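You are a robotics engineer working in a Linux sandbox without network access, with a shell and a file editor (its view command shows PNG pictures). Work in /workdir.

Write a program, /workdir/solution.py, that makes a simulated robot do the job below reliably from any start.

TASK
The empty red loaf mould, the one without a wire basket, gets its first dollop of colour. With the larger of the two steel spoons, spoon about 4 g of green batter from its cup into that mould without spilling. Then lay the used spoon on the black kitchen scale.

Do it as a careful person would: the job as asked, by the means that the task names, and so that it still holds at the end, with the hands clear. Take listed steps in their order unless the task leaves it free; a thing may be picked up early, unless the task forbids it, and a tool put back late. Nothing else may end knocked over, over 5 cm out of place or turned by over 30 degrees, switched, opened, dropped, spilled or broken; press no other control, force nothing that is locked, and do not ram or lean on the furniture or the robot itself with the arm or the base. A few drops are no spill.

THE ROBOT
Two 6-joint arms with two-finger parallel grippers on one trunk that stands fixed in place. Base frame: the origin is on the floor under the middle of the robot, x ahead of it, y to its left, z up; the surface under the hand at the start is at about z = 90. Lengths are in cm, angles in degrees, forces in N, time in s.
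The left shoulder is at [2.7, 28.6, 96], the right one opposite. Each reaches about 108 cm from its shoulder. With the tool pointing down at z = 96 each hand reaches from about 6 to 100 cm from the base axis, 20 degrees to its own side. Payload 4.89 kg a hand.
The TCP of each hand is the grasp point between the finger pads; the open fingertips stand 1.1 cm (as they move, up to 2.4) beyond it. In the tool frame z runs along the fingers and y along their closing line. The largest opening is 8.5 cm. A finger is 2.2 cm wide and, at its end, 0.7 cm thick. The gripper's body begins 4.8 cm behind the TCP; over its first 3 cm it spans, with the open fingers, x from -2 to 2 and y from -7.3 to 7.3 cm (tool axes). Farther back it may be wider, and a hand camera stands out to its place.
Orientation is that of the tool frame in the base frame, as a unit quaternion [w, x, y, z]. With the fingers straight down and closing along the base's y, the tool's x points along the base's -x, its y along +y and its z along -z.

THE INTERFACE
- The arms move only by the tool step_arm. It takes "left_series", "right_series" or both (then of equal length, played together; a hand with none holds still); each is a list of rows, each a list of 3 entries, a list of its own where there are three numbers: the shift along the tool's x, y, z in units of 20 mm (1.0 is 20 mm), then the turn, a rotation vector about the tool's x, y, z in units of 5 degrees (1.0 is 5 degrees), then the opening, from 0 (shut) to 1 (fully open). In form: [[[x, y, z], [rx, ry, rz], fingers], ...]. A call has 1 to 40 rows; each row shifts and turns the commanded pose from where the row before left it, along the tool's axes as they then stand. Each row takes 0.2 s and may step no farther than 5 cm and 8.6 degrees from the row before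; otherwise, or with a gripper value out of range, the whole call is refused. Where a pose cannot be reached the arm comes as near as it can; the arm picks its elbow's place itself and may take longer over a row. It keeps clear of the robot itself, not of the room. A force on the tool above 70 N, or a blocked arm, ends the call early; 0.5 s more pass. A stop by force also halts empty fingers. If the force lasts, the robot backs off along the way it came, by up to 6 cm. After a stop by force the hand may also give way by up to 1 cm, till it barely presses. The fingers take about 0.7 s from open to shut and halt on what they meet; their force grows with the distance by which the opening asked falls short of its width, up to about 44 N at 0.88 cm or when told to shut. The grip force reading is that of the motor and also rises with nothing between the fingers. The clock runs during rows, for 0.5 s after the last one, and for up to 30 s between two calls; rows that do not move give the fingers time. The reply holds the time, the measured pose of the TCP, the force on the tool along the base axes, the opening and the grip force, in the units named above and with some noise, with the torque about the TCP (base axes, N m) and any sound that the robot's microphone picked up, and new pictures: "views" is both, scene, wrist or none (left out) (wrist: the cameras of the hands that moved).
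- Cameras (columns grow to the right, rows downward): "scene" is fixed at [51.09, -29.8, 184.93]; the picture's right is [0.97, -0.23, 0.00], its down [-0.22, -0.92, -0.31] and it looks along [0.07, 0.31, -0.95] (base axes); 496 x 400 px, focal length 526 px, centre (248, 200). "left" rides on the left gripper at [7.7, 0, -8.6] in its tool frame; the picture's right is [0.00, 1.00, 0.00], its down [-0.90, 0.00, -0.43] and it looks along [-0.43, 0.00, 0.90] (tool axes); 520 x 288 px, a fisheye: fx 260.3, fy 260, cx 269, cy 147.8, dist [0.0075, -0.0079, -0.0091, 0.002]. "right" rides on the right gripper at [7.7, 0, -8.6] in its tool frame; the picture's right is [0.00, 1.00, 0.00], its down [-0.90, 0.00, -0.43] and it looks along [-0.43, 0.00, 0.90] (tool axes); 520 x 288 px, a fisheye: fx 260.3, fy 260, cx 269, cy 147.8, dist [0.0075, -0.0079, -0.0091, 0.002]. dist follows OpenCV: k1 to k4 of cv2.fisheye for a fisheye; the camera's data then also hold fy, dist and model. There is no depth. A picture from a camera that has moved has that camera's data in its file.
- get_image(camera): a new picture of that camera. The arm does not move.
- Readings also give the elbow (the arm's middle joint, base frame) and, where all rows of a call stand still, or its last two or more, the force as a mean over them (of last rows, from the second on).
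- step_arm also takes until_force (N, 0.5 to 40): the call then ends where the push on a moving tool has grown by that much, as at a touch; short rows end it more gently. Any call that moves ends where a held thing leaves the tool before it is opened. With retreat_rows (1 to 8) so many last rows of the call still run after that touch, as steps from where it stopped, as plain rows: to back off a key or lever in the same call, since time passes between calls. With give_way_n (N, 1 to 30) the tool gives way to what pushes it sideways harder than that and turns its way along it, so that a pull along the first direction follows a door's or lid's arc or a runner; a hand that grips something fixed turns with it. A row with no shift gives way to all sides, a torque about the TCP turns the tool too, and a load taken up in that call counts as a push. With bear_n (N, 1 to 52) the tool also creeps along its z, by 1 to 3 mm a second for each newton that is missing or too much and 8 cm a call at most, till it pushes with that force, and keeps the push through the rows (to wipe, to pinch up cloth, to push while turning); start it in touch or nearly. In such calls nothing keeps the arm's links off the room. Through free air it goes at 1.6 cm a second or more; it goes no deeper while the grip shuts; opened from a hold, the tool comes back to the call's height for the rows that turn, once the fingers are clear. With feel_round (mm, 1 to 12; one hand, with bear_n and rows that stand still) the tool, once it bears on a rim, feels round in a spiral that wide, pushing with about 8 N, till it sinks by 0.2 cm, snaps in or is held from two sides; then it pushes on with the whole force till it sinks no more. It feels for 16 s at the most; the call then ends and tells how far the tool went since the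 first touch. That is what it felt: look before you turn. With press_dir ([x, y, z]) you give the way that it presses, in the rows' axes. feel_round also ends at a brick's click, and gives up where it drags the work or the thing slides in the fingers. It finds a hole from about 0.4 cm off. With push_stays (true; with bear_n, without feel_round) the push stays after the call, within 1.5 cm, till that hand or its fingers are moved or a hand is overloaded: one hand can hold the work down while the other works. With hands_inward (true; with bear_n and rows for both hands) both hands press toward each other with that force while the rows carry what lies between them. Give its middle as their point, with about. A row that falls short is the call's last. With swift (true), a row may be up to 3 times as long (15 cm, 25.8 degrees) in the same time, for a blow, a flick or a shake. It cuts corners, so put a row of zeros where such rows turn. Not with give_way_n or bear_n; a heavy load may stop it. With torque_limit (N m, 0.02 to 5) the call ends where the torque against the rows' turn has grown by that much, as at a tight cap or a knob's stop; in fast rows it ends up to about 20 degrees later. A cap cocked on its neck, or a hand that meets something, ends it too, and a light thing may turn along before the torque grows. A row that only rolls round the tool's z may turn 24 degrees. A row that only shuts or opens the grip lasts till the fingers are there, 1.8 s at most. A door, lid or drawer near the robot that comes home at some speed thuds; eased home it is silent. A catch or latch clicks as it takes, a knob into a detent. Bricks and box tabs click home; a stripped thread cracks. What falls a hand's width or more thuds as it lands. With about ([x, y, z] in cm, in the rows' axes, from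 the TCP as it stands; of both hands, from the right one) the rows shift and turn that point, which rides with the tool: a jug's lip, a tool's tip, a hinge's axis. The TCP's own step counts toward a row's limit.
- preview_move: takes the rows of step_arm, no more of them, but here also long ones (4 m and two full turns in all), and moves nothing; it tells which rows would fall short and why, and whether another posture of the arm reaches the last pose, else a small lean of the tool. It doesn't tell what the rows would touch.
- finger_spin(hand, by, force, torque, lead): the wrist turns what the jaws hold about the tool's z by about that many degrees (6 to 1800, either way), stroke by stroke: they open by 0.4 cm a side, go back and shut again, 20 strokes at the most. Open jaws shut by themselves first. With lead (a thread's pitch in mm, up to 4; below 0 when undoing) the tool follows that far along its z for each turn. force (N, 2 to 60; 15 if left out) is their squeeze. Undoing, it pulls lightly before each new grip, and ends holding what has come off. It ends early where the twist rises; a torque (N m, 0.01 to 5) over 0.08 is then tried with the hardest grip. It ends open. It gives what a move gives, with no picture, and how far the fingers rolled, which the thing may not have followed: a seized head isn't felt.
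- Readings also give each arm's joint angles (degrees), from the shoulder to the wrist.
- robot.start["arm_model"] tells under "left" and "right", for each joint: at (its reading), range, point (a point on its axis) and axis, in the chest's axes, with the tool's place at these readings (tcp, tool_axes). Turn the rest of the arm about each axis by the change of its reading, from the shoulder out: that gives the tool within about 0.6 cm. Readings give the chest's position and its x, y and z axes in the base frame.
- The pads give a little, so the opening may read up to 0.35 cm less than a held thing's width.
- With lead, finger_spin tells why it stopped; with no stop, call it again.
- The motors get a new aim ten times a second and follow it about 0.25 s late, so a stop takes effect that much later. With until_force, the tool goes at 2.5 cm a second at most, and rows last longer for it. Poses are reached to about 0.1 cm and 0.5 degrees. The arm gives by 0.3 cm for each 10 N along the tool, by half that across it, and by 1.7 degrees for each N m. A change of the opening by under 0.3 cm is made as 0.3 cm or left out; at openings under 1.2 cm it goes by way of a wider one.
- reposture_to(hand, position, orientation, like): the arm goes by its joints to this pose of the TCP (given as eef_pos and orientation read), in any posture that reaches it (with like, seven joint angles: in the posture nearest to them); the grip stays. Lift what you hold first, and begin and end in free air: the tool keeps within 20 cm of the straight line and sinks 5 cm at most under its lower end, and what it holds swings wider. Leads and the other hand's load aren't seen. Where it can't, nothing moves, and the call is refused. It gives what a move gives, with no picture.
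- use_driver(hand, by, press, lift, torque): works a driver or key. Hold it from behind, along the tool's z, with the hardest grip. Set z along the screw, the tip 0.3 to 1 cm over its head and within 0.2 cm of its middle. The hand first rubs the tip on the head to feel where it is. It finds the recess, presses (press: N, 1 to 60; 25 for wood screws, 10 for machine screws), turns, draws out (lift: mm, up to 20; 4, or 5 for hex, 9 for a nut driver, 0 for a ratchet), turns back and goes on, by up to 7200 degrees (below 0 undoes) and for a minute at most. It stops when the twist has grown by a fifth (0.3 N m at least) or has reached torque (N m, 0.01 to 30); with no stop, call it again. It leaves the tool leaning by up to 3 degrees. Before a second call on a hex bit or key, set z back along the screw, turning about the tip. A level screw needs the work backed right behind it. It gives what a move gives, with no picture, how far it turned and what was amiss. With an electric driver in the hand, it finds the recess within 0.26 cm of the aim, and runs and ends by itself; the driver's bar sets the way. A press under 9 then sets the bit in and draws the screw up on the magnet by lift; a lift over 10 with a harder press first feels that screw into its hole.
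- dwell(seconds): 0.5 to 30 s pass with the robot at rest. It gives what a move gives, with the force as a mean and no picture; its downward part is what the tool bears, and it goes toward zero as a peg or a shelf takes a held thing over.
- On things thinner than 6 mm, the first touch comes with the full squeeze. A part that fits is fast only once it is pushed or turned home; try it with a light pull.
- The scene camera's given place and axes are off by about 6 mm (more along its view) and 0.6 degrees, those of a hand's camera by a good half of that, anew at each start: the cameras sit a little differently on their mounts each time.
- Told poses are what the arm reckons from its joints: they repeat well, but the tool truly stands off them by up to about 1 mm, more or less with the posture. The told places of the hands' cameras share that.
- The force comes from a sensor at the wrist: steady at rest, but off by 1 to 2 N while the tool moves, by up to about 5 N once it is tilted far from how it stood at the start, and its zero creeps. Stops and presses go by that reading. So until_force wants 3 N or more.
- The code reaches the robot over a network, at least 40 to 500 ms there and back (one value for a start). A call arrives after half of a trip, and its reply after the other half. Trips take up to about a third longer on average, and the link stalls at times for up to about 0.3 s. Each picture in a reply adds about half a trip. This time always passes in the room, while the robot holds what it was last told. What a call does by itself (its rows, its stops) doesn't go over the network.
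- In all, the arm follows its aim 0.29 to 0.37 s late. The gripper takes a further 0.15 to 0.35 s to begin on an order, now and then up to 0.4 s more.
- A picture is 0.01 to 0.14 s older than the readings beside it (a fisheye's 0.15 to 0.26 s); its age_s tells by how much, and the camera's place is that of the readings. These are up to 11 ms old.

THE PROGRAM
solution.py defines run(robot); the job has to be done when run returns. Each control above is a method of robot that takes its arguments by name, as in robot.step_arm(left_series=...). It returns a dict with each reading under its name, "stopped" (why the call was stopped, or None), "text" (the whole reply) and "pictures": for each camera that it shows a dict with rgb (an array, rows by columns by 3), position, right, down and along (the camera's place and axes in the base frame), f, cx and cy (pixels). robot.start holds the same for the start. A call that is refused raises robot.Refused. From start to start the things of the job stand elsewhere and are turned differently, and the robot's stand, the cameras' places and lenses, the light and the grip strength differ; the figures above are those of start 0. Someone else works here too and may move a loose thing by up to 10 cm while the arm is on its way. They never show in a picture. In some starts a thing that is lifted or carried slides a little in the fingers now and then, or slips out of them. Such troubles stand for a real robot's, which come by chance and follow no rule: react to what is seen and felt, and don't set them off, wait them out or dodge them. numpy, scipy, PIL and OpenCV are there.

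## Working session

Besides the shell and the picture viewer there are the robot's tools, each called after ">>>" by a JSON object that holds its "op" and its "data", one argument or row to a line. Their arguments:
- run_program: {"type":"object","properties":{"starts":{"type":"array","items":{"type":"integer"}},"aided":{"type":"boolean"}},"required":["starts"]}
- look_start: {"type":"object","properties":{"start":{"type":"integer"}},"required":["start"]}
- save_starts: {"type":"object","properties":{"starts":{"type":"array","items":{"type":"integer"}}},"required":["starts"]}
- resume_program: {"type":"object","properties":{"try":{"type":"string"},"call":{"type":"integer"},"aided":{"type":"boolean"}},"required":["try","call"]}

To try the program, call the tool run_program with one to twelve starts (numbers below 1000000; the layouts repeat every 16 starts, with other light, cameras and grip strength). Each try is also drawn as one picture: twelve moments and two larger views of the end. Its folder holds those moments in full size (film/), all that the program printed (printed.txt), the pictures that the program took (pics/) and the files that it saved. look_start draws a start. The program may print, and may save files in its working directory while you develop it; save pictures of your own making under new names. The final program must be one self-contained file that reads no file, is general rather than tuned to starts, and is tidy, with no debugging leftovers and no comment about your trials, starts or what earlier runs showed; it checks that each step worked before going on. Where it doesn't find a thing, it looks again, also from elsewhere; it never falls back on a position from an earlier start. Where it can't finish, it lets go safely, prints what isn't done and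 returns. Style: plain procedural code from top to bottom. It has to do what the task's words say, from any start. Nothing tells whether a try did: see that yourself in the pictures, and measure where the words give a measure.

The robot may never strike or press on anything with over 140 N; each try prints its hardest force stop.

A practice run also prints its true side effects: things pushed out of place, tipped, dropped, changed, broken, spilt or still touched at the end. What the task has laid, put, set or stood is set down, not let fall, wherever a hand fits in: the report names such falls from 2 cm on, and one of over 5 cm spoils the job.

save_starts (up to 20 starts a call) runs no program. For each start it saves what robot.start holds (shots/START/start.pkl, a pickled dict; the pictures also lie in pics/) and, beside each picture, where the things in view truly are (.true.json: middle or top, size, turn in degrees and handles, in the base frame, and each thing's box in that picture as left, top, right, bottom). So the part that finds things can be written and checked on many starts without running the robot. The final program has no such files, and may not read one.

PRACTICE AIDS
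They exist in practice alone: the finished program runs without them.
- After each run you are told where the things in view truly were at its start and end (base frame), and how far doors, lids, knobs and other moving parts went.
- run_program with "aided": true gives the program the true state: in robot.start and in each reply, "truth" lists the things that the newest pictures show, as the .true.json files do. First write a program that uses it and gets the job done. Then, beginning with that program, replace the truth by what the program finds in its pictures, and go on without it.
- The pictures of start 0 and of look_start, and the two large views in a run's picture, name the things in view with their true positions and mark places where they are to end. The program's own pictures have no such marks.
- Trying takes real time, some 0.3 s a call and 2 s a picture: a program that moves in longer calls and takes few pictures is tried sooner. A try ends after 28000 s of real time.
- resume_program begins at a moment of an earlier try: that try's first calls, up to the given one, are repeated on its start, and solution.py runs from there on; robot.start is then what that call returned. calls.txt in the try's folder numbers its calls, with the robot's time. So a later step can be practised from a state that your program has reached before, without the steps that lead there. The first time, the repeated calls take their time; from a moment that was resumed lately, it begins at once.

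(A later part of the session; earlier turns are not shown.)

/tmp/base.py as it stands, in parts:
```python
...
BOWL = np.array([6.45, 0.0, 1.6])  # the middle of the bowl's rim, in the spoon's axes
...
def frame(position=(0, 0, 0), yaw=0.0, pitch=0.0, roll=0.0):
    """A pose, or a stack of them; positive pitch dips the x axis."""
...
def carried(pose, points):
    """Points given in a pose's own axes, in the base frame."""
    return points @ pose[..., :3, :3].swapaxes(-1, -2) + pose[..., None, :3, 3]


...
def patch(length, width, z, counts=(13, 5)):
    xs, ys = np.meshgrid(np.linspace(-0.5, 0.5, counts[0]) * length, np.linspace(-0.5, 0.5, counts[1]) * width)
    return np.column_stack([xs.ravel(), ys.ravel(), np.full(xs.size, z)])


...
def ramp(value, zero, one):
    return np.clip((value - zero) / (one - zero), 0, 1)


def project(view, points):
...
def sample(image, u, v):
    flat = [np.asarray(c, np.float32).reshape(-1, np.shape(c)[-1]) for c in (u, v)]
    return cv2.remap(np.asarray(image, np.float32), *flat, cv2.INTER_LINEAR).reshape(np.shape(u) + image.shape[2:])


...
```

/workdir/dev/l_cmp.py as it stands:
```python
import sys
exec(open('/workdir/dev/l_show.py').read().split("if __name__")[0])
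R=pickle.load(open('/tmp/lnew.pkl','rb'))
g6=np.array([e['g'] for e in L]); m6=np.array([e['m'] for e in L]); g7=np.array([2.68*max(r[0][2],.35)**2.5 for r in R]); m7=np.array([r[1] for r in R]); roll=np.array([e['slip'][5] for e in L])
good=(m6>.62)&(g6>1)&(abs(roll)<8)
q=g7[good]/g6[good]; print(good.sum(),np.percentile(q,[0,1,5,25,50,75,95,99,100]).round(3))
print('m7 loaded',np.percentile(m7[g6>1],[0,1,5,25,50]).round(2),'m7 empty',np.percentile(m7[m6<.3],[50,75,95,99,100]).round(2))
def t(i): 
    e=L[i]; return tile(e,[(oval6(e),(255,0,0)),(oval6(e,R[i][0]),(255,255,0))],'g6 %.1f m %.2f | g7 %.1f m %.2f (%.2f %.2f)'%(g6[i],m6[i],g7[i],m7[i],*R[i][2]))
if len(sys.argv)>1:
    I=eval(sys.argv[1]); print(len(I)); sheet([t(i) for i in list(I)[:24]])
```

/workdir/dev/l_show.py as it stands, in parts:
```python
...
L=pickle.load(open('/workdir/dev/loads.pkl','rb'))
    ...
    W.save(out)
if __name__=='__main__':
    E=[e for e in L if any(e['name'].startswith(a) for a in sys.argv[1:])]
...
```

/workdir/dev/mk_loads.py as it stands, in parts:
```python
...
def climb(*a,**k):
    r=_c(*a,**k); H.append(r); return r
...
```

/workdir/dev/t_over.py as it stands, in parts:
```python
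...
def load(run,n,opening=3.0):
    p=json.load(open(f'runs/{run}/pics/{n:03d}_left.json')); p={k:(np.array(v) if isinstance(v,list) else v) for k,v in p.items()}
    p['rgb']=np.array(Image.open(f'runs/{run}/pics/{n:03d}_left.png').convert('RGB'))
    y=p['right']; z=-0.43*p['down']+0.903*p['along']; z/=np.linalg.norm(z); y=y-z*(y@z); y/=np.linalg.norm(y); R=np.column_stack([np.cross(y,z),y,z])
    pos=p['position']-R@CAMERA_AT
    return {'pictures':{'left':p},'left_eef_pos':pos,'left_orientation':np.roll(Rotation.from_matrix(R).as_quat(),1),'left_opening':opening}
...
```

```bash
cd /workdir && cat > dev/l_new.py <<'E'
import sys,os
exec(open('/workdir/dev/l_show.py').read().split("if __name__")[0])
from multiprocessing import Pool
W=eval(os.environ.get('W','(0.6,0.3,0.5)'))
def fit(e,PAR=None):
    view=e['view']; bowl=e['spoon']@frame(BOWL+[1,0,0])
    per_cm = np.ptp(project(view, carried(bowl, np.array([[0, -0.5, 0], [0, 0.5, 0]])))[0])
    middles = np.column_stack(project(view, carried(bowl, patch(2.7, 1.2, 0, (28, 13)))))
    light = cv2.GaussianBlur(np.log(view["rgb"] @ [1, 0.25, 1] + 20), (0, 0), 0.7)
    chroma = cv2.GaussianBlur(view["rgb"] @ [-0.5, 1, -0.5], (0, 0), 0.7)
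    disc=cv2.getStructuringElement(cv2.MORPH_ELLIPSE, (13, 13))
    filled = cv2.morphologyEx(chroma, cv2.MORPH_CLOSE, disc)
    peak=max(np.percentile(sample(filled, *middles.T), 90),45)
    glint = (cv2.morphologyEx(light, cv2.MORPH_TOPHAT, disc) > 0.35) & (filled > 0.6*peak)
    matt = 1 - cv2.dilate(np.float32(glint), np.ones((5, 5)))
    chroma/=peak
    green = view["kinds"]["green"]
    angles = np.linspace(0, 2 * np.pi, 72, endpoint=False)
    bulges = np.array([np.cos(2 * angles), np.sin(3 * angles), np.cos(4 * angles)])
    def parts(ovals):
        u, v, radius = np.maximum(ovals[:, :3], 0.35).T[..., None]
        radii = radius * per_cm * (1 + np.clip(ovals[:, 3:], (-0.09, -0.06, -0.03), 0.05) @ bulges)
        def ring(image, beyond):
            return sample(image, u + (radii + beyond) * np.cos(angles), v + (radii + beyond) * np.sin(angles))
        rim = np.tanh((ring(light, -1.2) - ring(light, 1.2)) / 0.2) * ring(green, -3) * ring(green, 1.5) * ring(matt,0)
        sil = ramp(ring(chroma, -2.5) - ring(chroma, 1.5), 0.25, 0.5)*ring(matt,0)
        return rim,sil
    def score(ovals):
        a,b=parts(ovals); return (np.maximum(a,W[0]*b)).mean(-1)*np.maximum(ovals[:,2],.35)**W[1]
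    sizes = [np.array([[*middle, radius, 0, 0, 0] for middle in middles]) for radius in np.arange(0.4, 1.8, 0.05)]
    fits = [climb(score, ovals[score(ovals).argmax()], [0.7, 1.5, 0.03, 0.04, 0.02, 0.02], count=100) for ovals in sizes]
    oval, match = max(fits, key=lambda fit: fit[1]); oval[3:]=np.clip(oval[3:], (-0.09, -0.06, -0.03), 0.05)
    return oval,match,[float(x.mean()) for x in parts(oval[None])],peak
if __name__=='__main__':
    cv2.setNumThreads(1)
    R=Pool(2).map(fit,L,8); pickle.dump(R,open('/tmp/lnew.pkl','wb'))
E
time OMP_NUM_THREADS=1 python3 dev/l_new.py
python3 dev/l_cmp.py "[i for i,e in enumerate(L) if e['name'].startswith('048/2030')]"
```

```text
283 [0.923 0.944 0.985 1.029 1.079 1.118 1.168 1.207 1.241]
m7 loaded [0.54 0.57 0.62 0.67 0.72] m7 empty [0.21 0.26 0.32 0.38 0.39]
35
real	1m24.236s
user	2m45.437s
sys	0m0.600s
```

View /workdir/v/a.png

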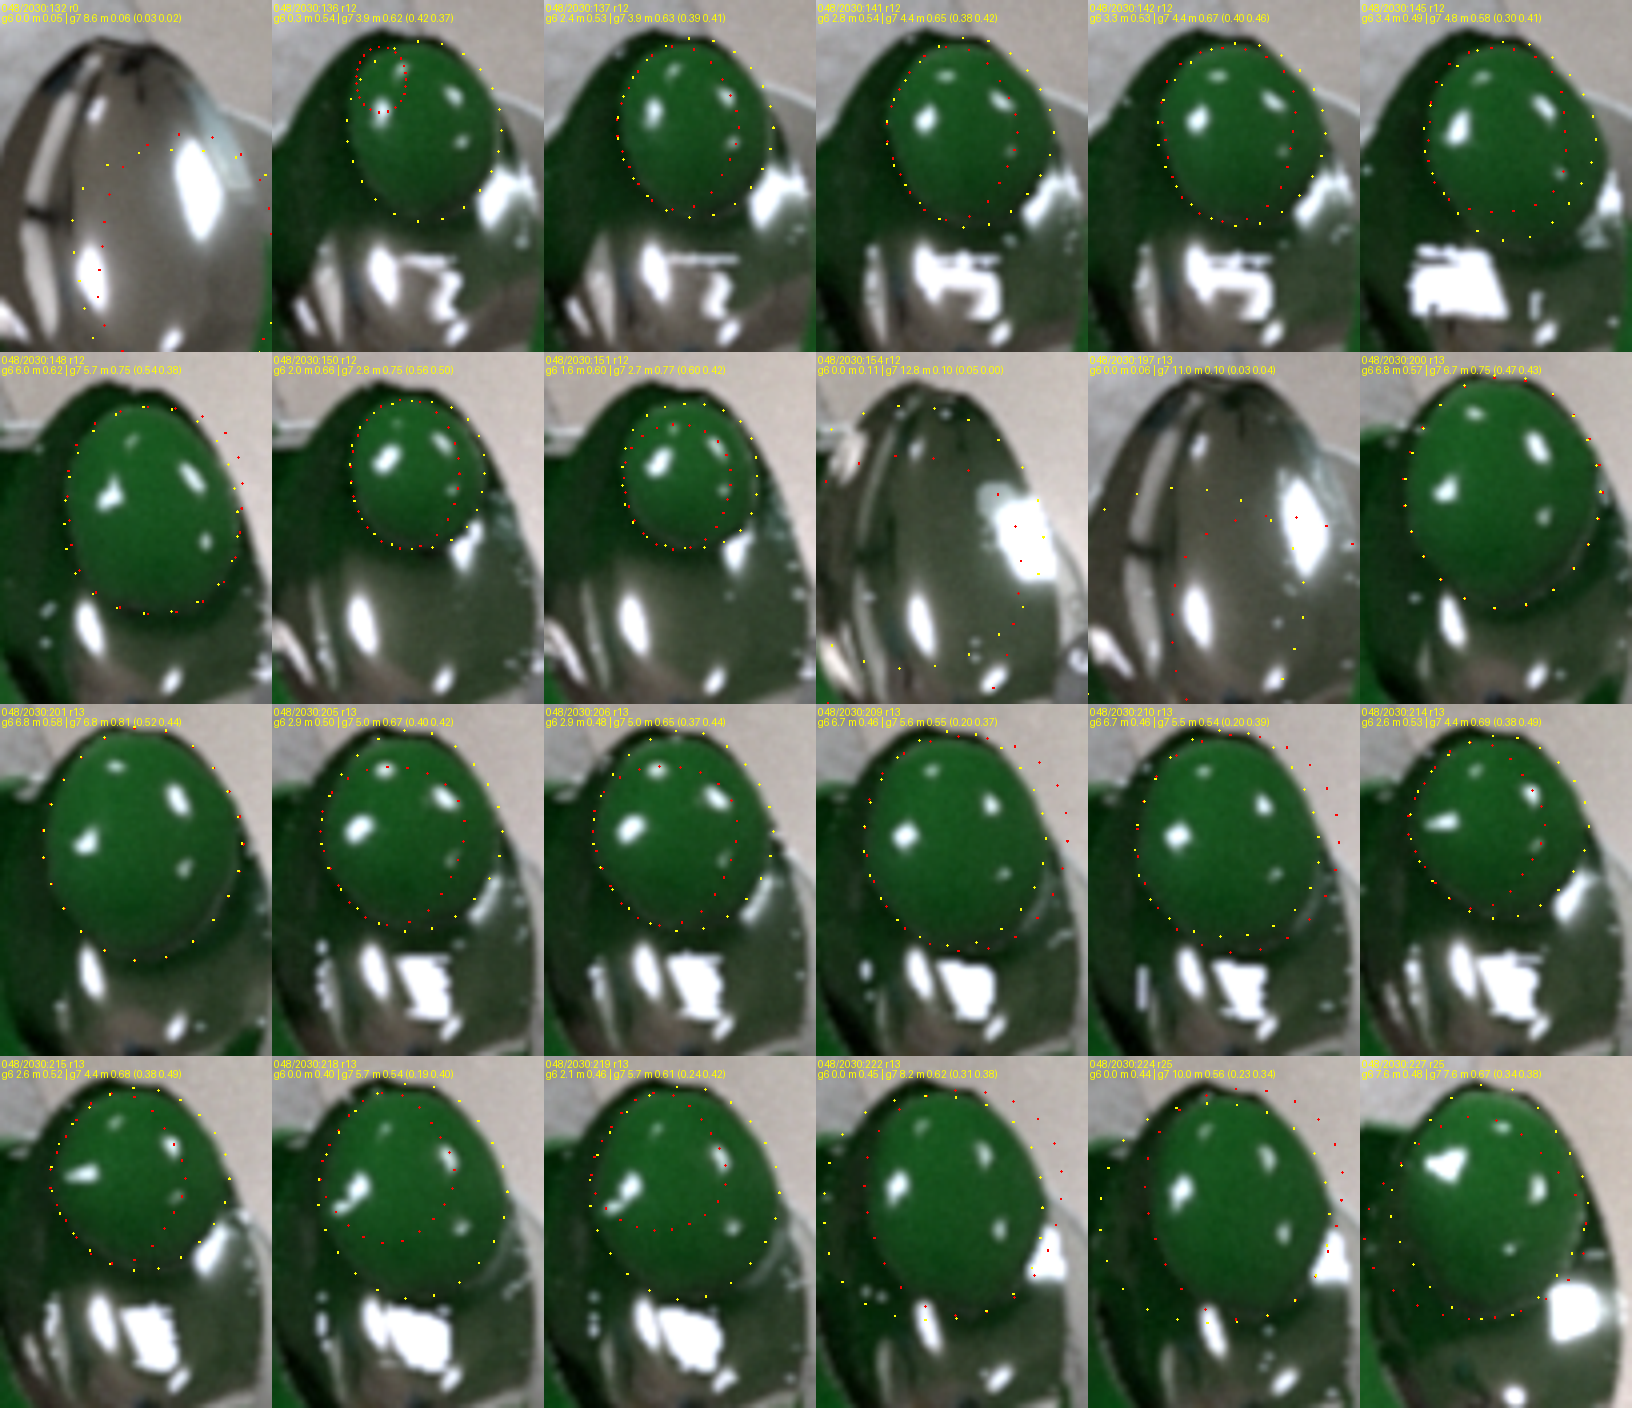

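```bash
cd /workdir && python3 - <<'E'
s=open('dev/l_new.py').read()
s=s.replace("sil = ramp(ring(chroma, -2.5) - ring(chroma, 1.5), 0.25, 0.5)*ring(matt,0)\n        return rim,sil",
"sil = ramp(ring(chroma, -1) - ring(chroma, 3), 0.25, 0.55)*ring(matt,0)\n        return rim,sil,ramp(ring(filled,-6)/peak,0.45,0.7)")
s=s.replace("a,b=parts(ovals); return (np.maximum(a,W[0]*b)).mean(-1)","a,b,c=parts(ovals); return (np.maximum(a,W[0]*b)+W[2]*c).mean(-1)")
s=s.replace("np.arange(0.4, 1.8, 0.05)","np.arange(0.4, 1.8, 0.07)")
open('dev/l_new.py','w').write(s)
s=open('dev/l_cmp.py').read().replace("(%.2f %.2f)'","(%.2f %.2f %.2f)'"); open('dev/l_cmp.py','w').write(s)
E
time OMP_NUM_THREADS=1 W="(0.6,0.3,0.15)" python3 dev/l_new.py
python3 dev/l_cmp.py "[i for i,e in enumerate(L) if e['name'].startswith('048/2030')]"
```

```text
283 [0.853 0.908 0.94  0.993 1.016 1.069 1.13  1.155 1.172]
m7 loaded [0.6  0.62 0.67 0.75 0.8 ] m7 empty [0.2  0.25 0.31 0.38 0.4 ]
35
real	1m9.230s
user	2m15.061s
sys	0m0.791s
```

View /workdir/v/a.png

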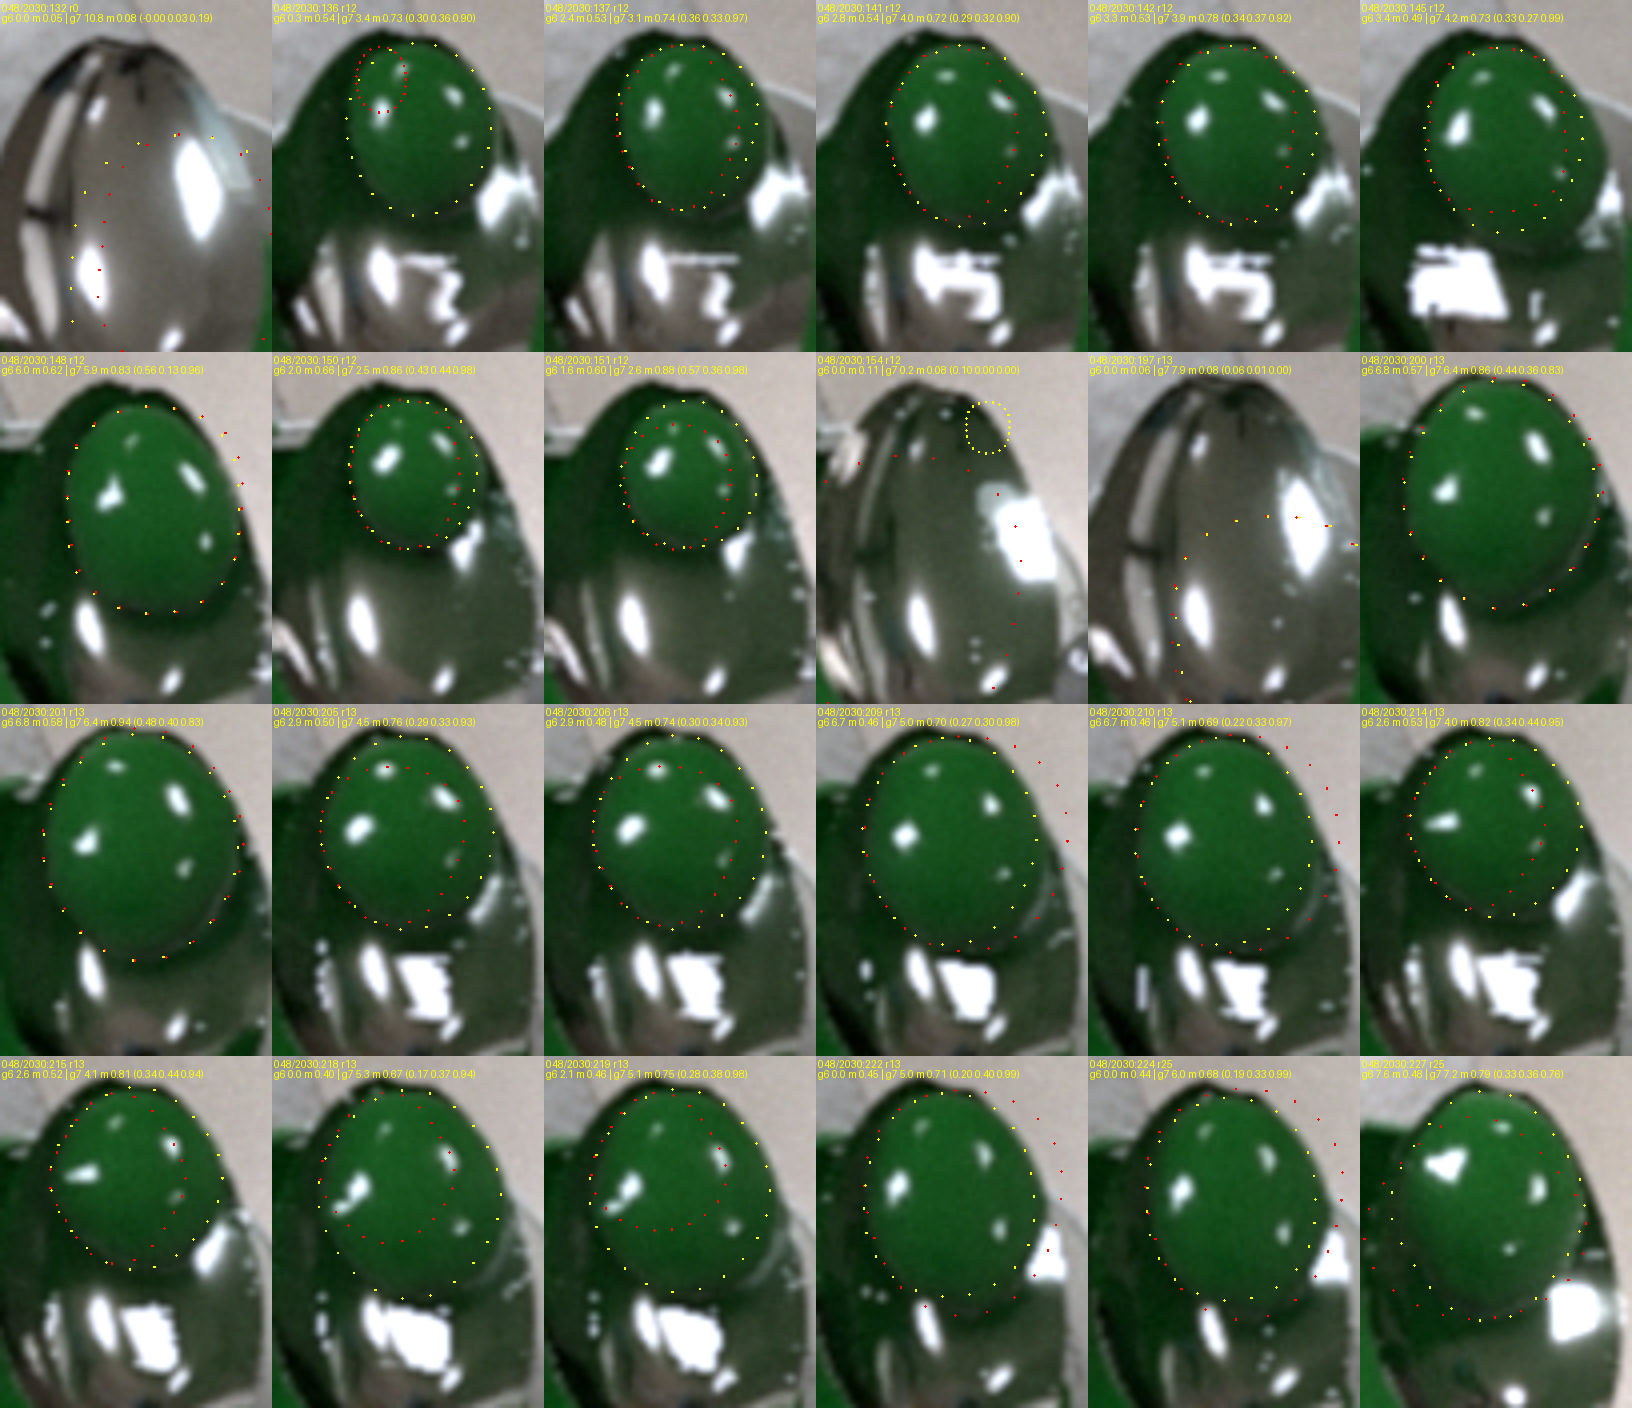

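```bash
cd /workdir && cat >> dev/l_cmp.py <<'E'
num=lambda e:int(e['name'].split(':')[1].split('_')[0]) if e['name'].split(':')[1].split('_')[0].isdigit() else -9
P=[(i,i+1) for i in range(len(L)-1) if L[i]['name'].split(':')[0]==L[i+1]['name'].split(':')[0] and num(L[i+1])-num(L[i])==1 and m7[i]>.5 and m7[i+1]>.5]
P=np.array(P); d6=abs(g6[P[:,0]]-g6[P[:,1]]); d7=abs(g7[P[:,0]]-g7[P[:,1]])
print(len(P),'pair diffs v6',np.percentile(d6,[50,75,90,95,100]).round(2),'v7',np.percentile(d7,[50,75,90,95,100]).round(2))
print('m7 between',[(L[i]['name'],round(m7[i],2),round(g7[i],1),round(g6[i],1)) for i in np.flatnonzero((m7>.38)&(m7<.62))])
E
python3 dev/l_cmp.py "list(np.flatnonzero(good&(g7>1.115*g6))[::2][:12])+list(np.flatnonzero(good&(g7<.94*g6))[:12])"
```

```text
283 [0.853 0.908 0.94  0.993 1.016 1.069 1.13  1.155 1.172]
m7 loaded [0.6  0.62 0.67 0.75 0.8 ] m7 empty [0.2  0.25 0.31 0.38 0.4 ]
23
89 pair diffs v6 [0.05 0.14 0.76 1.75 4.14] v7 [0.1  0.26 0.46 0.65 1.21]
m7 between [('028/3:38', np.float64(0.59), np.float64(0.3), np.float64(0.7)), ('042/117:135', np.float64(0.41), np.float64(12.0), np.float64(0.0)), ('043/13:059', np.float64(0.44), np.float64(5.9), np.float64(0.2)), ('043/13:060', np.float64(0.43), np.float64(5.0), np.float64(0.2)), ('043/13:063', np.float64(0.45), np.float64(0.4), np.float64(0.2)), ('043/30:082', np.float64(0.59), np.float64(1.2), np.float64(0.4)), ('044/129:044', np.float64(0.61), np.float64(3.3), np.float64(3.5)), ('044/132:044', np.float64(0.6), np.float64(4.2), np.float64(3.8)), ('044/132:046', np.float64(0.6), np.float64(4.1), np.float64(3.9)), ('044/133:062', np.float64(0.6), np.float64(4.4), np.float64(3.8)), ('046/1150:38', np.float64(0.4), np.float64(12.9), np.float64(0.0)), ('047/2008:070', np.float64(0.6), np.float64(3.2), np.float64(0.0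)), ('047/2008:078', np.float64(0.58), np.float64(7.3), np.float64(0.3)), ('048/2014:052', np.float64(0.39), np.float64(6.0), np.float64(0.0)), ('048/2018:061', np.float64(0.4), np.float64(4.2), np.float64(0.0)), ('048/2018:062', np.float64(0.38), np.float64(0.2), np.float64(0.0))]
```

View /workdir/v/a.png

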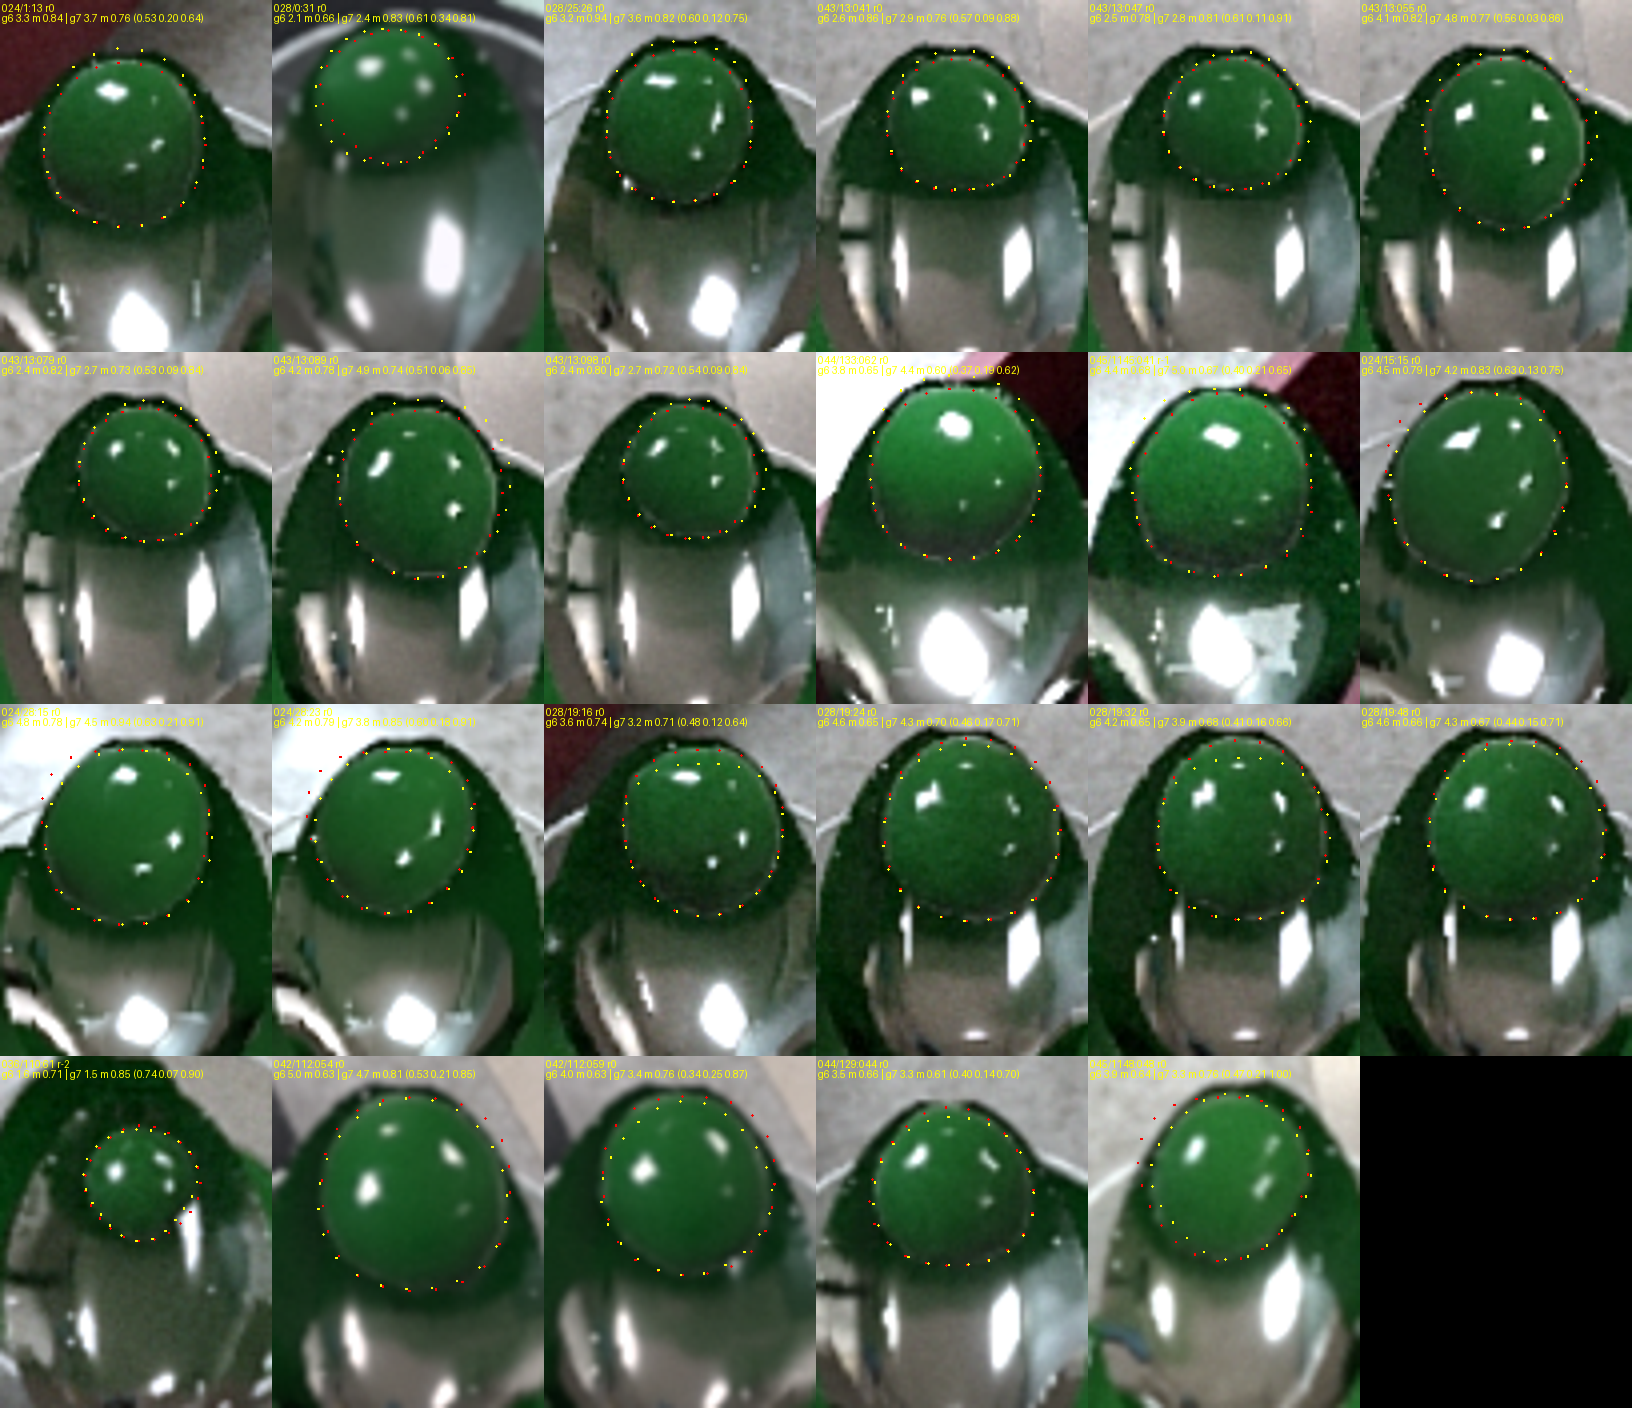

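```bash
cd /workdir && python3 - <<'E'
s=open('dev/l_new.py').read()
s=s.replace("glint = (cv2.morphologyEx(light, cv2.MORPH_TOPHAT, disc) > 0.35) & (filled > 0.6*peak)",
"glint = (cv2.morphologyEx(cv2.GaussianBlur(light,(0,0),1.0), cv2.MORPH_TOPHAT, disc) > W[3]) & (cv2.erode(filled,np.ones((W[4],W[4]))) > W[5]*peak)")
open('dev/l_new.py','w').write(s)
E
for W in "(0.6,0.3,0.15,0.3,5,0.55)" "(0.6,0.3,0.15,0.35,1,0.6)" "(0.6,0.3,0.15,9,1,0.6)"; do echo $W; OMP_NUM_THREADS=1 W="$W" python3 dev/l_new.py; cp /tmp/lnew.pkl "/tmp/lnew_$W.pkl"
python3 dev/l_cmp.py | cut -c1-1500; python3 - <<'E'
import pickle
L=pickle.load(open('/workdir/dev/loads.pkl','rb')); R=pickle.load(open('/tmp/lnew.pkl','rb'))
print([round(float(2.68*r[0][2]**2.5),1) for e,r in zip(L,R) if e['name'].startswith('048/2030') and r[1]>.5])
E
done
```

```text
(0.6,0.3,0.15,0.3,5,0.55)
283 [0.86  0.935 0.959 0.989 0.998 1.006 1.03  1.042 1.121]
m7 loaded [0.66 0.72 0.77 0.85 0.91] m7 empty [0.2  0.25 0.31 0.38 0.4 ]
89 pair diffs v6 [0.05 0.14 0.76 1.75 4.14] v7 [0.05 0.12 0.29 0.6  1.49]
m7 between [('042/117:135', np.float64(0.41), np.float64(12.0), np.float64(0.0)), ('043/13:059', np.float64(0.45), np.float64(6.9), np.float64(0.2)), ('043/13:060', np.float64(0.46), np.float64(0.4), np.float64(0.2)), ('043/13:063', np.float64(0.49), np.float64(0.3), np.float64(0.2)), ('046/1150:38', np.float64(0.4), np.float64(12.9), np.float64(0.0)), ('047/2008:070', np.float64(0.62), np.float64(4.7), np.float64(0.0)), ('048/2014:052', np.float64(0.39), np.float64(6.0), np.float64(0.0)), ('048/2018:061', np.float64(0.4), np.float64(4.2), np.float64(0.0)), ('048/2018:062', np.float64(0.38), np.float64(0.2), np.float64(0.0))]
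[3.4, 3.1, 4.0, 3.9, 4.2, 5.9, 2.5, 2.6, 6.4, 6.4, 4.5, 4.5, 5.0, 5.1, 4.0, 4.1, 5.3, 5.1, 5.1, 6.0, 7.1, 7.0, 4.5, 5.0, 1.2, 1.4, 6.3, 6.0]
(0.6,0.3,0.15,0.35,1,0.6)
283 [0.86  0.915 0.957 0.988 0.996 1.006 1.034 1.057 1.123]
m7 loaded [0.66 0.73 0.76 0.84 0.9 ] m7 empty [0.2  0.25 0.31 0.38 0.4 ]
90 pair diffs v6 [0.05 0.13 0.73 1.74 4.14] v7 [0.04 0.11 0.23 0.54 1.47]
m7 between [('042/117:135', np.float64(0.41), np.float64(12.0), np.float64(0.0)), ('043/13:059', np.float64(0.51), np.float64(0.3), np.float64(0.2)), ('043/13:060', np.float64(0.51), np.float64(0.3), np.float64(0.2)), ('043/13:063', np.float64(0.49), np.float64(0.3), np.float64(0.2)), ('046/1150:38', np.float64(0.4), np.float64(12.9), np.float64(0.0)), ('047/2008:070', np.float64(0.62), np.float64(4.7), np.float64(0.0)), ('048/2014:052', np.float64(0.39), np.float64(6.0), np.float64(0.0)), ('048/2018:061', np.float64(0.4), np.float64(4.2), np.float64(0.0)), ('048/2018:062', np.float64(0.38), np.float64(0.2), np.float64(0.0))]
[3.4, 3.1, 4.0, 3.9, 4.2, 5.9, 2.5, 2.6, 6.4, 6.4, 4.5, 4.5, 5.0, 5.1, 4.0, 4.1, 5.2, 5.1, 5.0, 6.0, 7.1, 7.0, 4.5, 5.1, 1.4, 1.4, 6.3, 6.0]
(0.6,0.3,0.15,9,1,0.6)
283 [0.603 0.829 0.948 0.987 0.996 1.003 1.024 1.039 1.123]
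m7 loaded [0.71 0.73 0.78 0.85 0.91] m7 empty [0.2  0.25 0.31 0.38 0.4 ]
90 pair diffs v6 [0.05 0.13 0.73 1.74 4.14] v7 [0.04 0.11 0.32 0.81 2.45]
m7 between [('042/117:135', np.float64(0.41), np.float64(12.0), np.float64(0.0)), ('046/1150:38', np.float64(0.4), np.float64(12.9), np.float64(0.0)), ('048/2014:052', np.float64(0.39), np.float64(6.0), np.float64(0.0)), ('048/2018:061', np.float64(0.4), np.float64(4.2), np.float64(0.0)), ('048/2018:062', np.float64(0.38), np.float64(0.2), np.float64(0.0))]
[2.1, 2.5, 4.0, 3.9, 3.6, 5.9, 2.4, 2.6, 6.4, 6.4, 4.5, 4.5, 5.0, 5.1, 4.0, 4.0, 5.2, 5.1, 5.0, 4.3, 7.2, 7.0, 3.9, 4.6, 1.1, 1.4, 6.3, 6.0]
```

```bash
cd /workdir && cp "/tmp/lnew_(0.6,0.3,0.15,0.35,1,0.6).pkl" /tmp/lnew.pkl && python3 dev/l_cmp.py "[i for i in range(len(L)) if m7[i]>.45 and abs(g7[i]-g6[i])>.5 and not L[i]['name'].startswith('048/2030')]" | cut -c1-200
```

```text
283 [0.86  0.915 0.957 0.988 0.996 1.006 1.034 1.057 1.123]
m7 loaded [0.66 0.73 0.76 0.84 0.9 ] m7 empty [0.2  0.25 0.31 0.38 0.4 ]
41
90 pair diffs v6 [0.05 0.13 0.73 1.74 4.14] v7 [0.04 0.11 0.23 0.54 1.47]
m7 between [('042/117:135', np.float64(0.41), np.float64(12.0), np.float64(0.0)), ('043/13:059', np.float64(0.51), np.float64(0.3), np.float64(0.2)), ('043/13:060', np.float64(0.51), np.float64(0.3), 
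```

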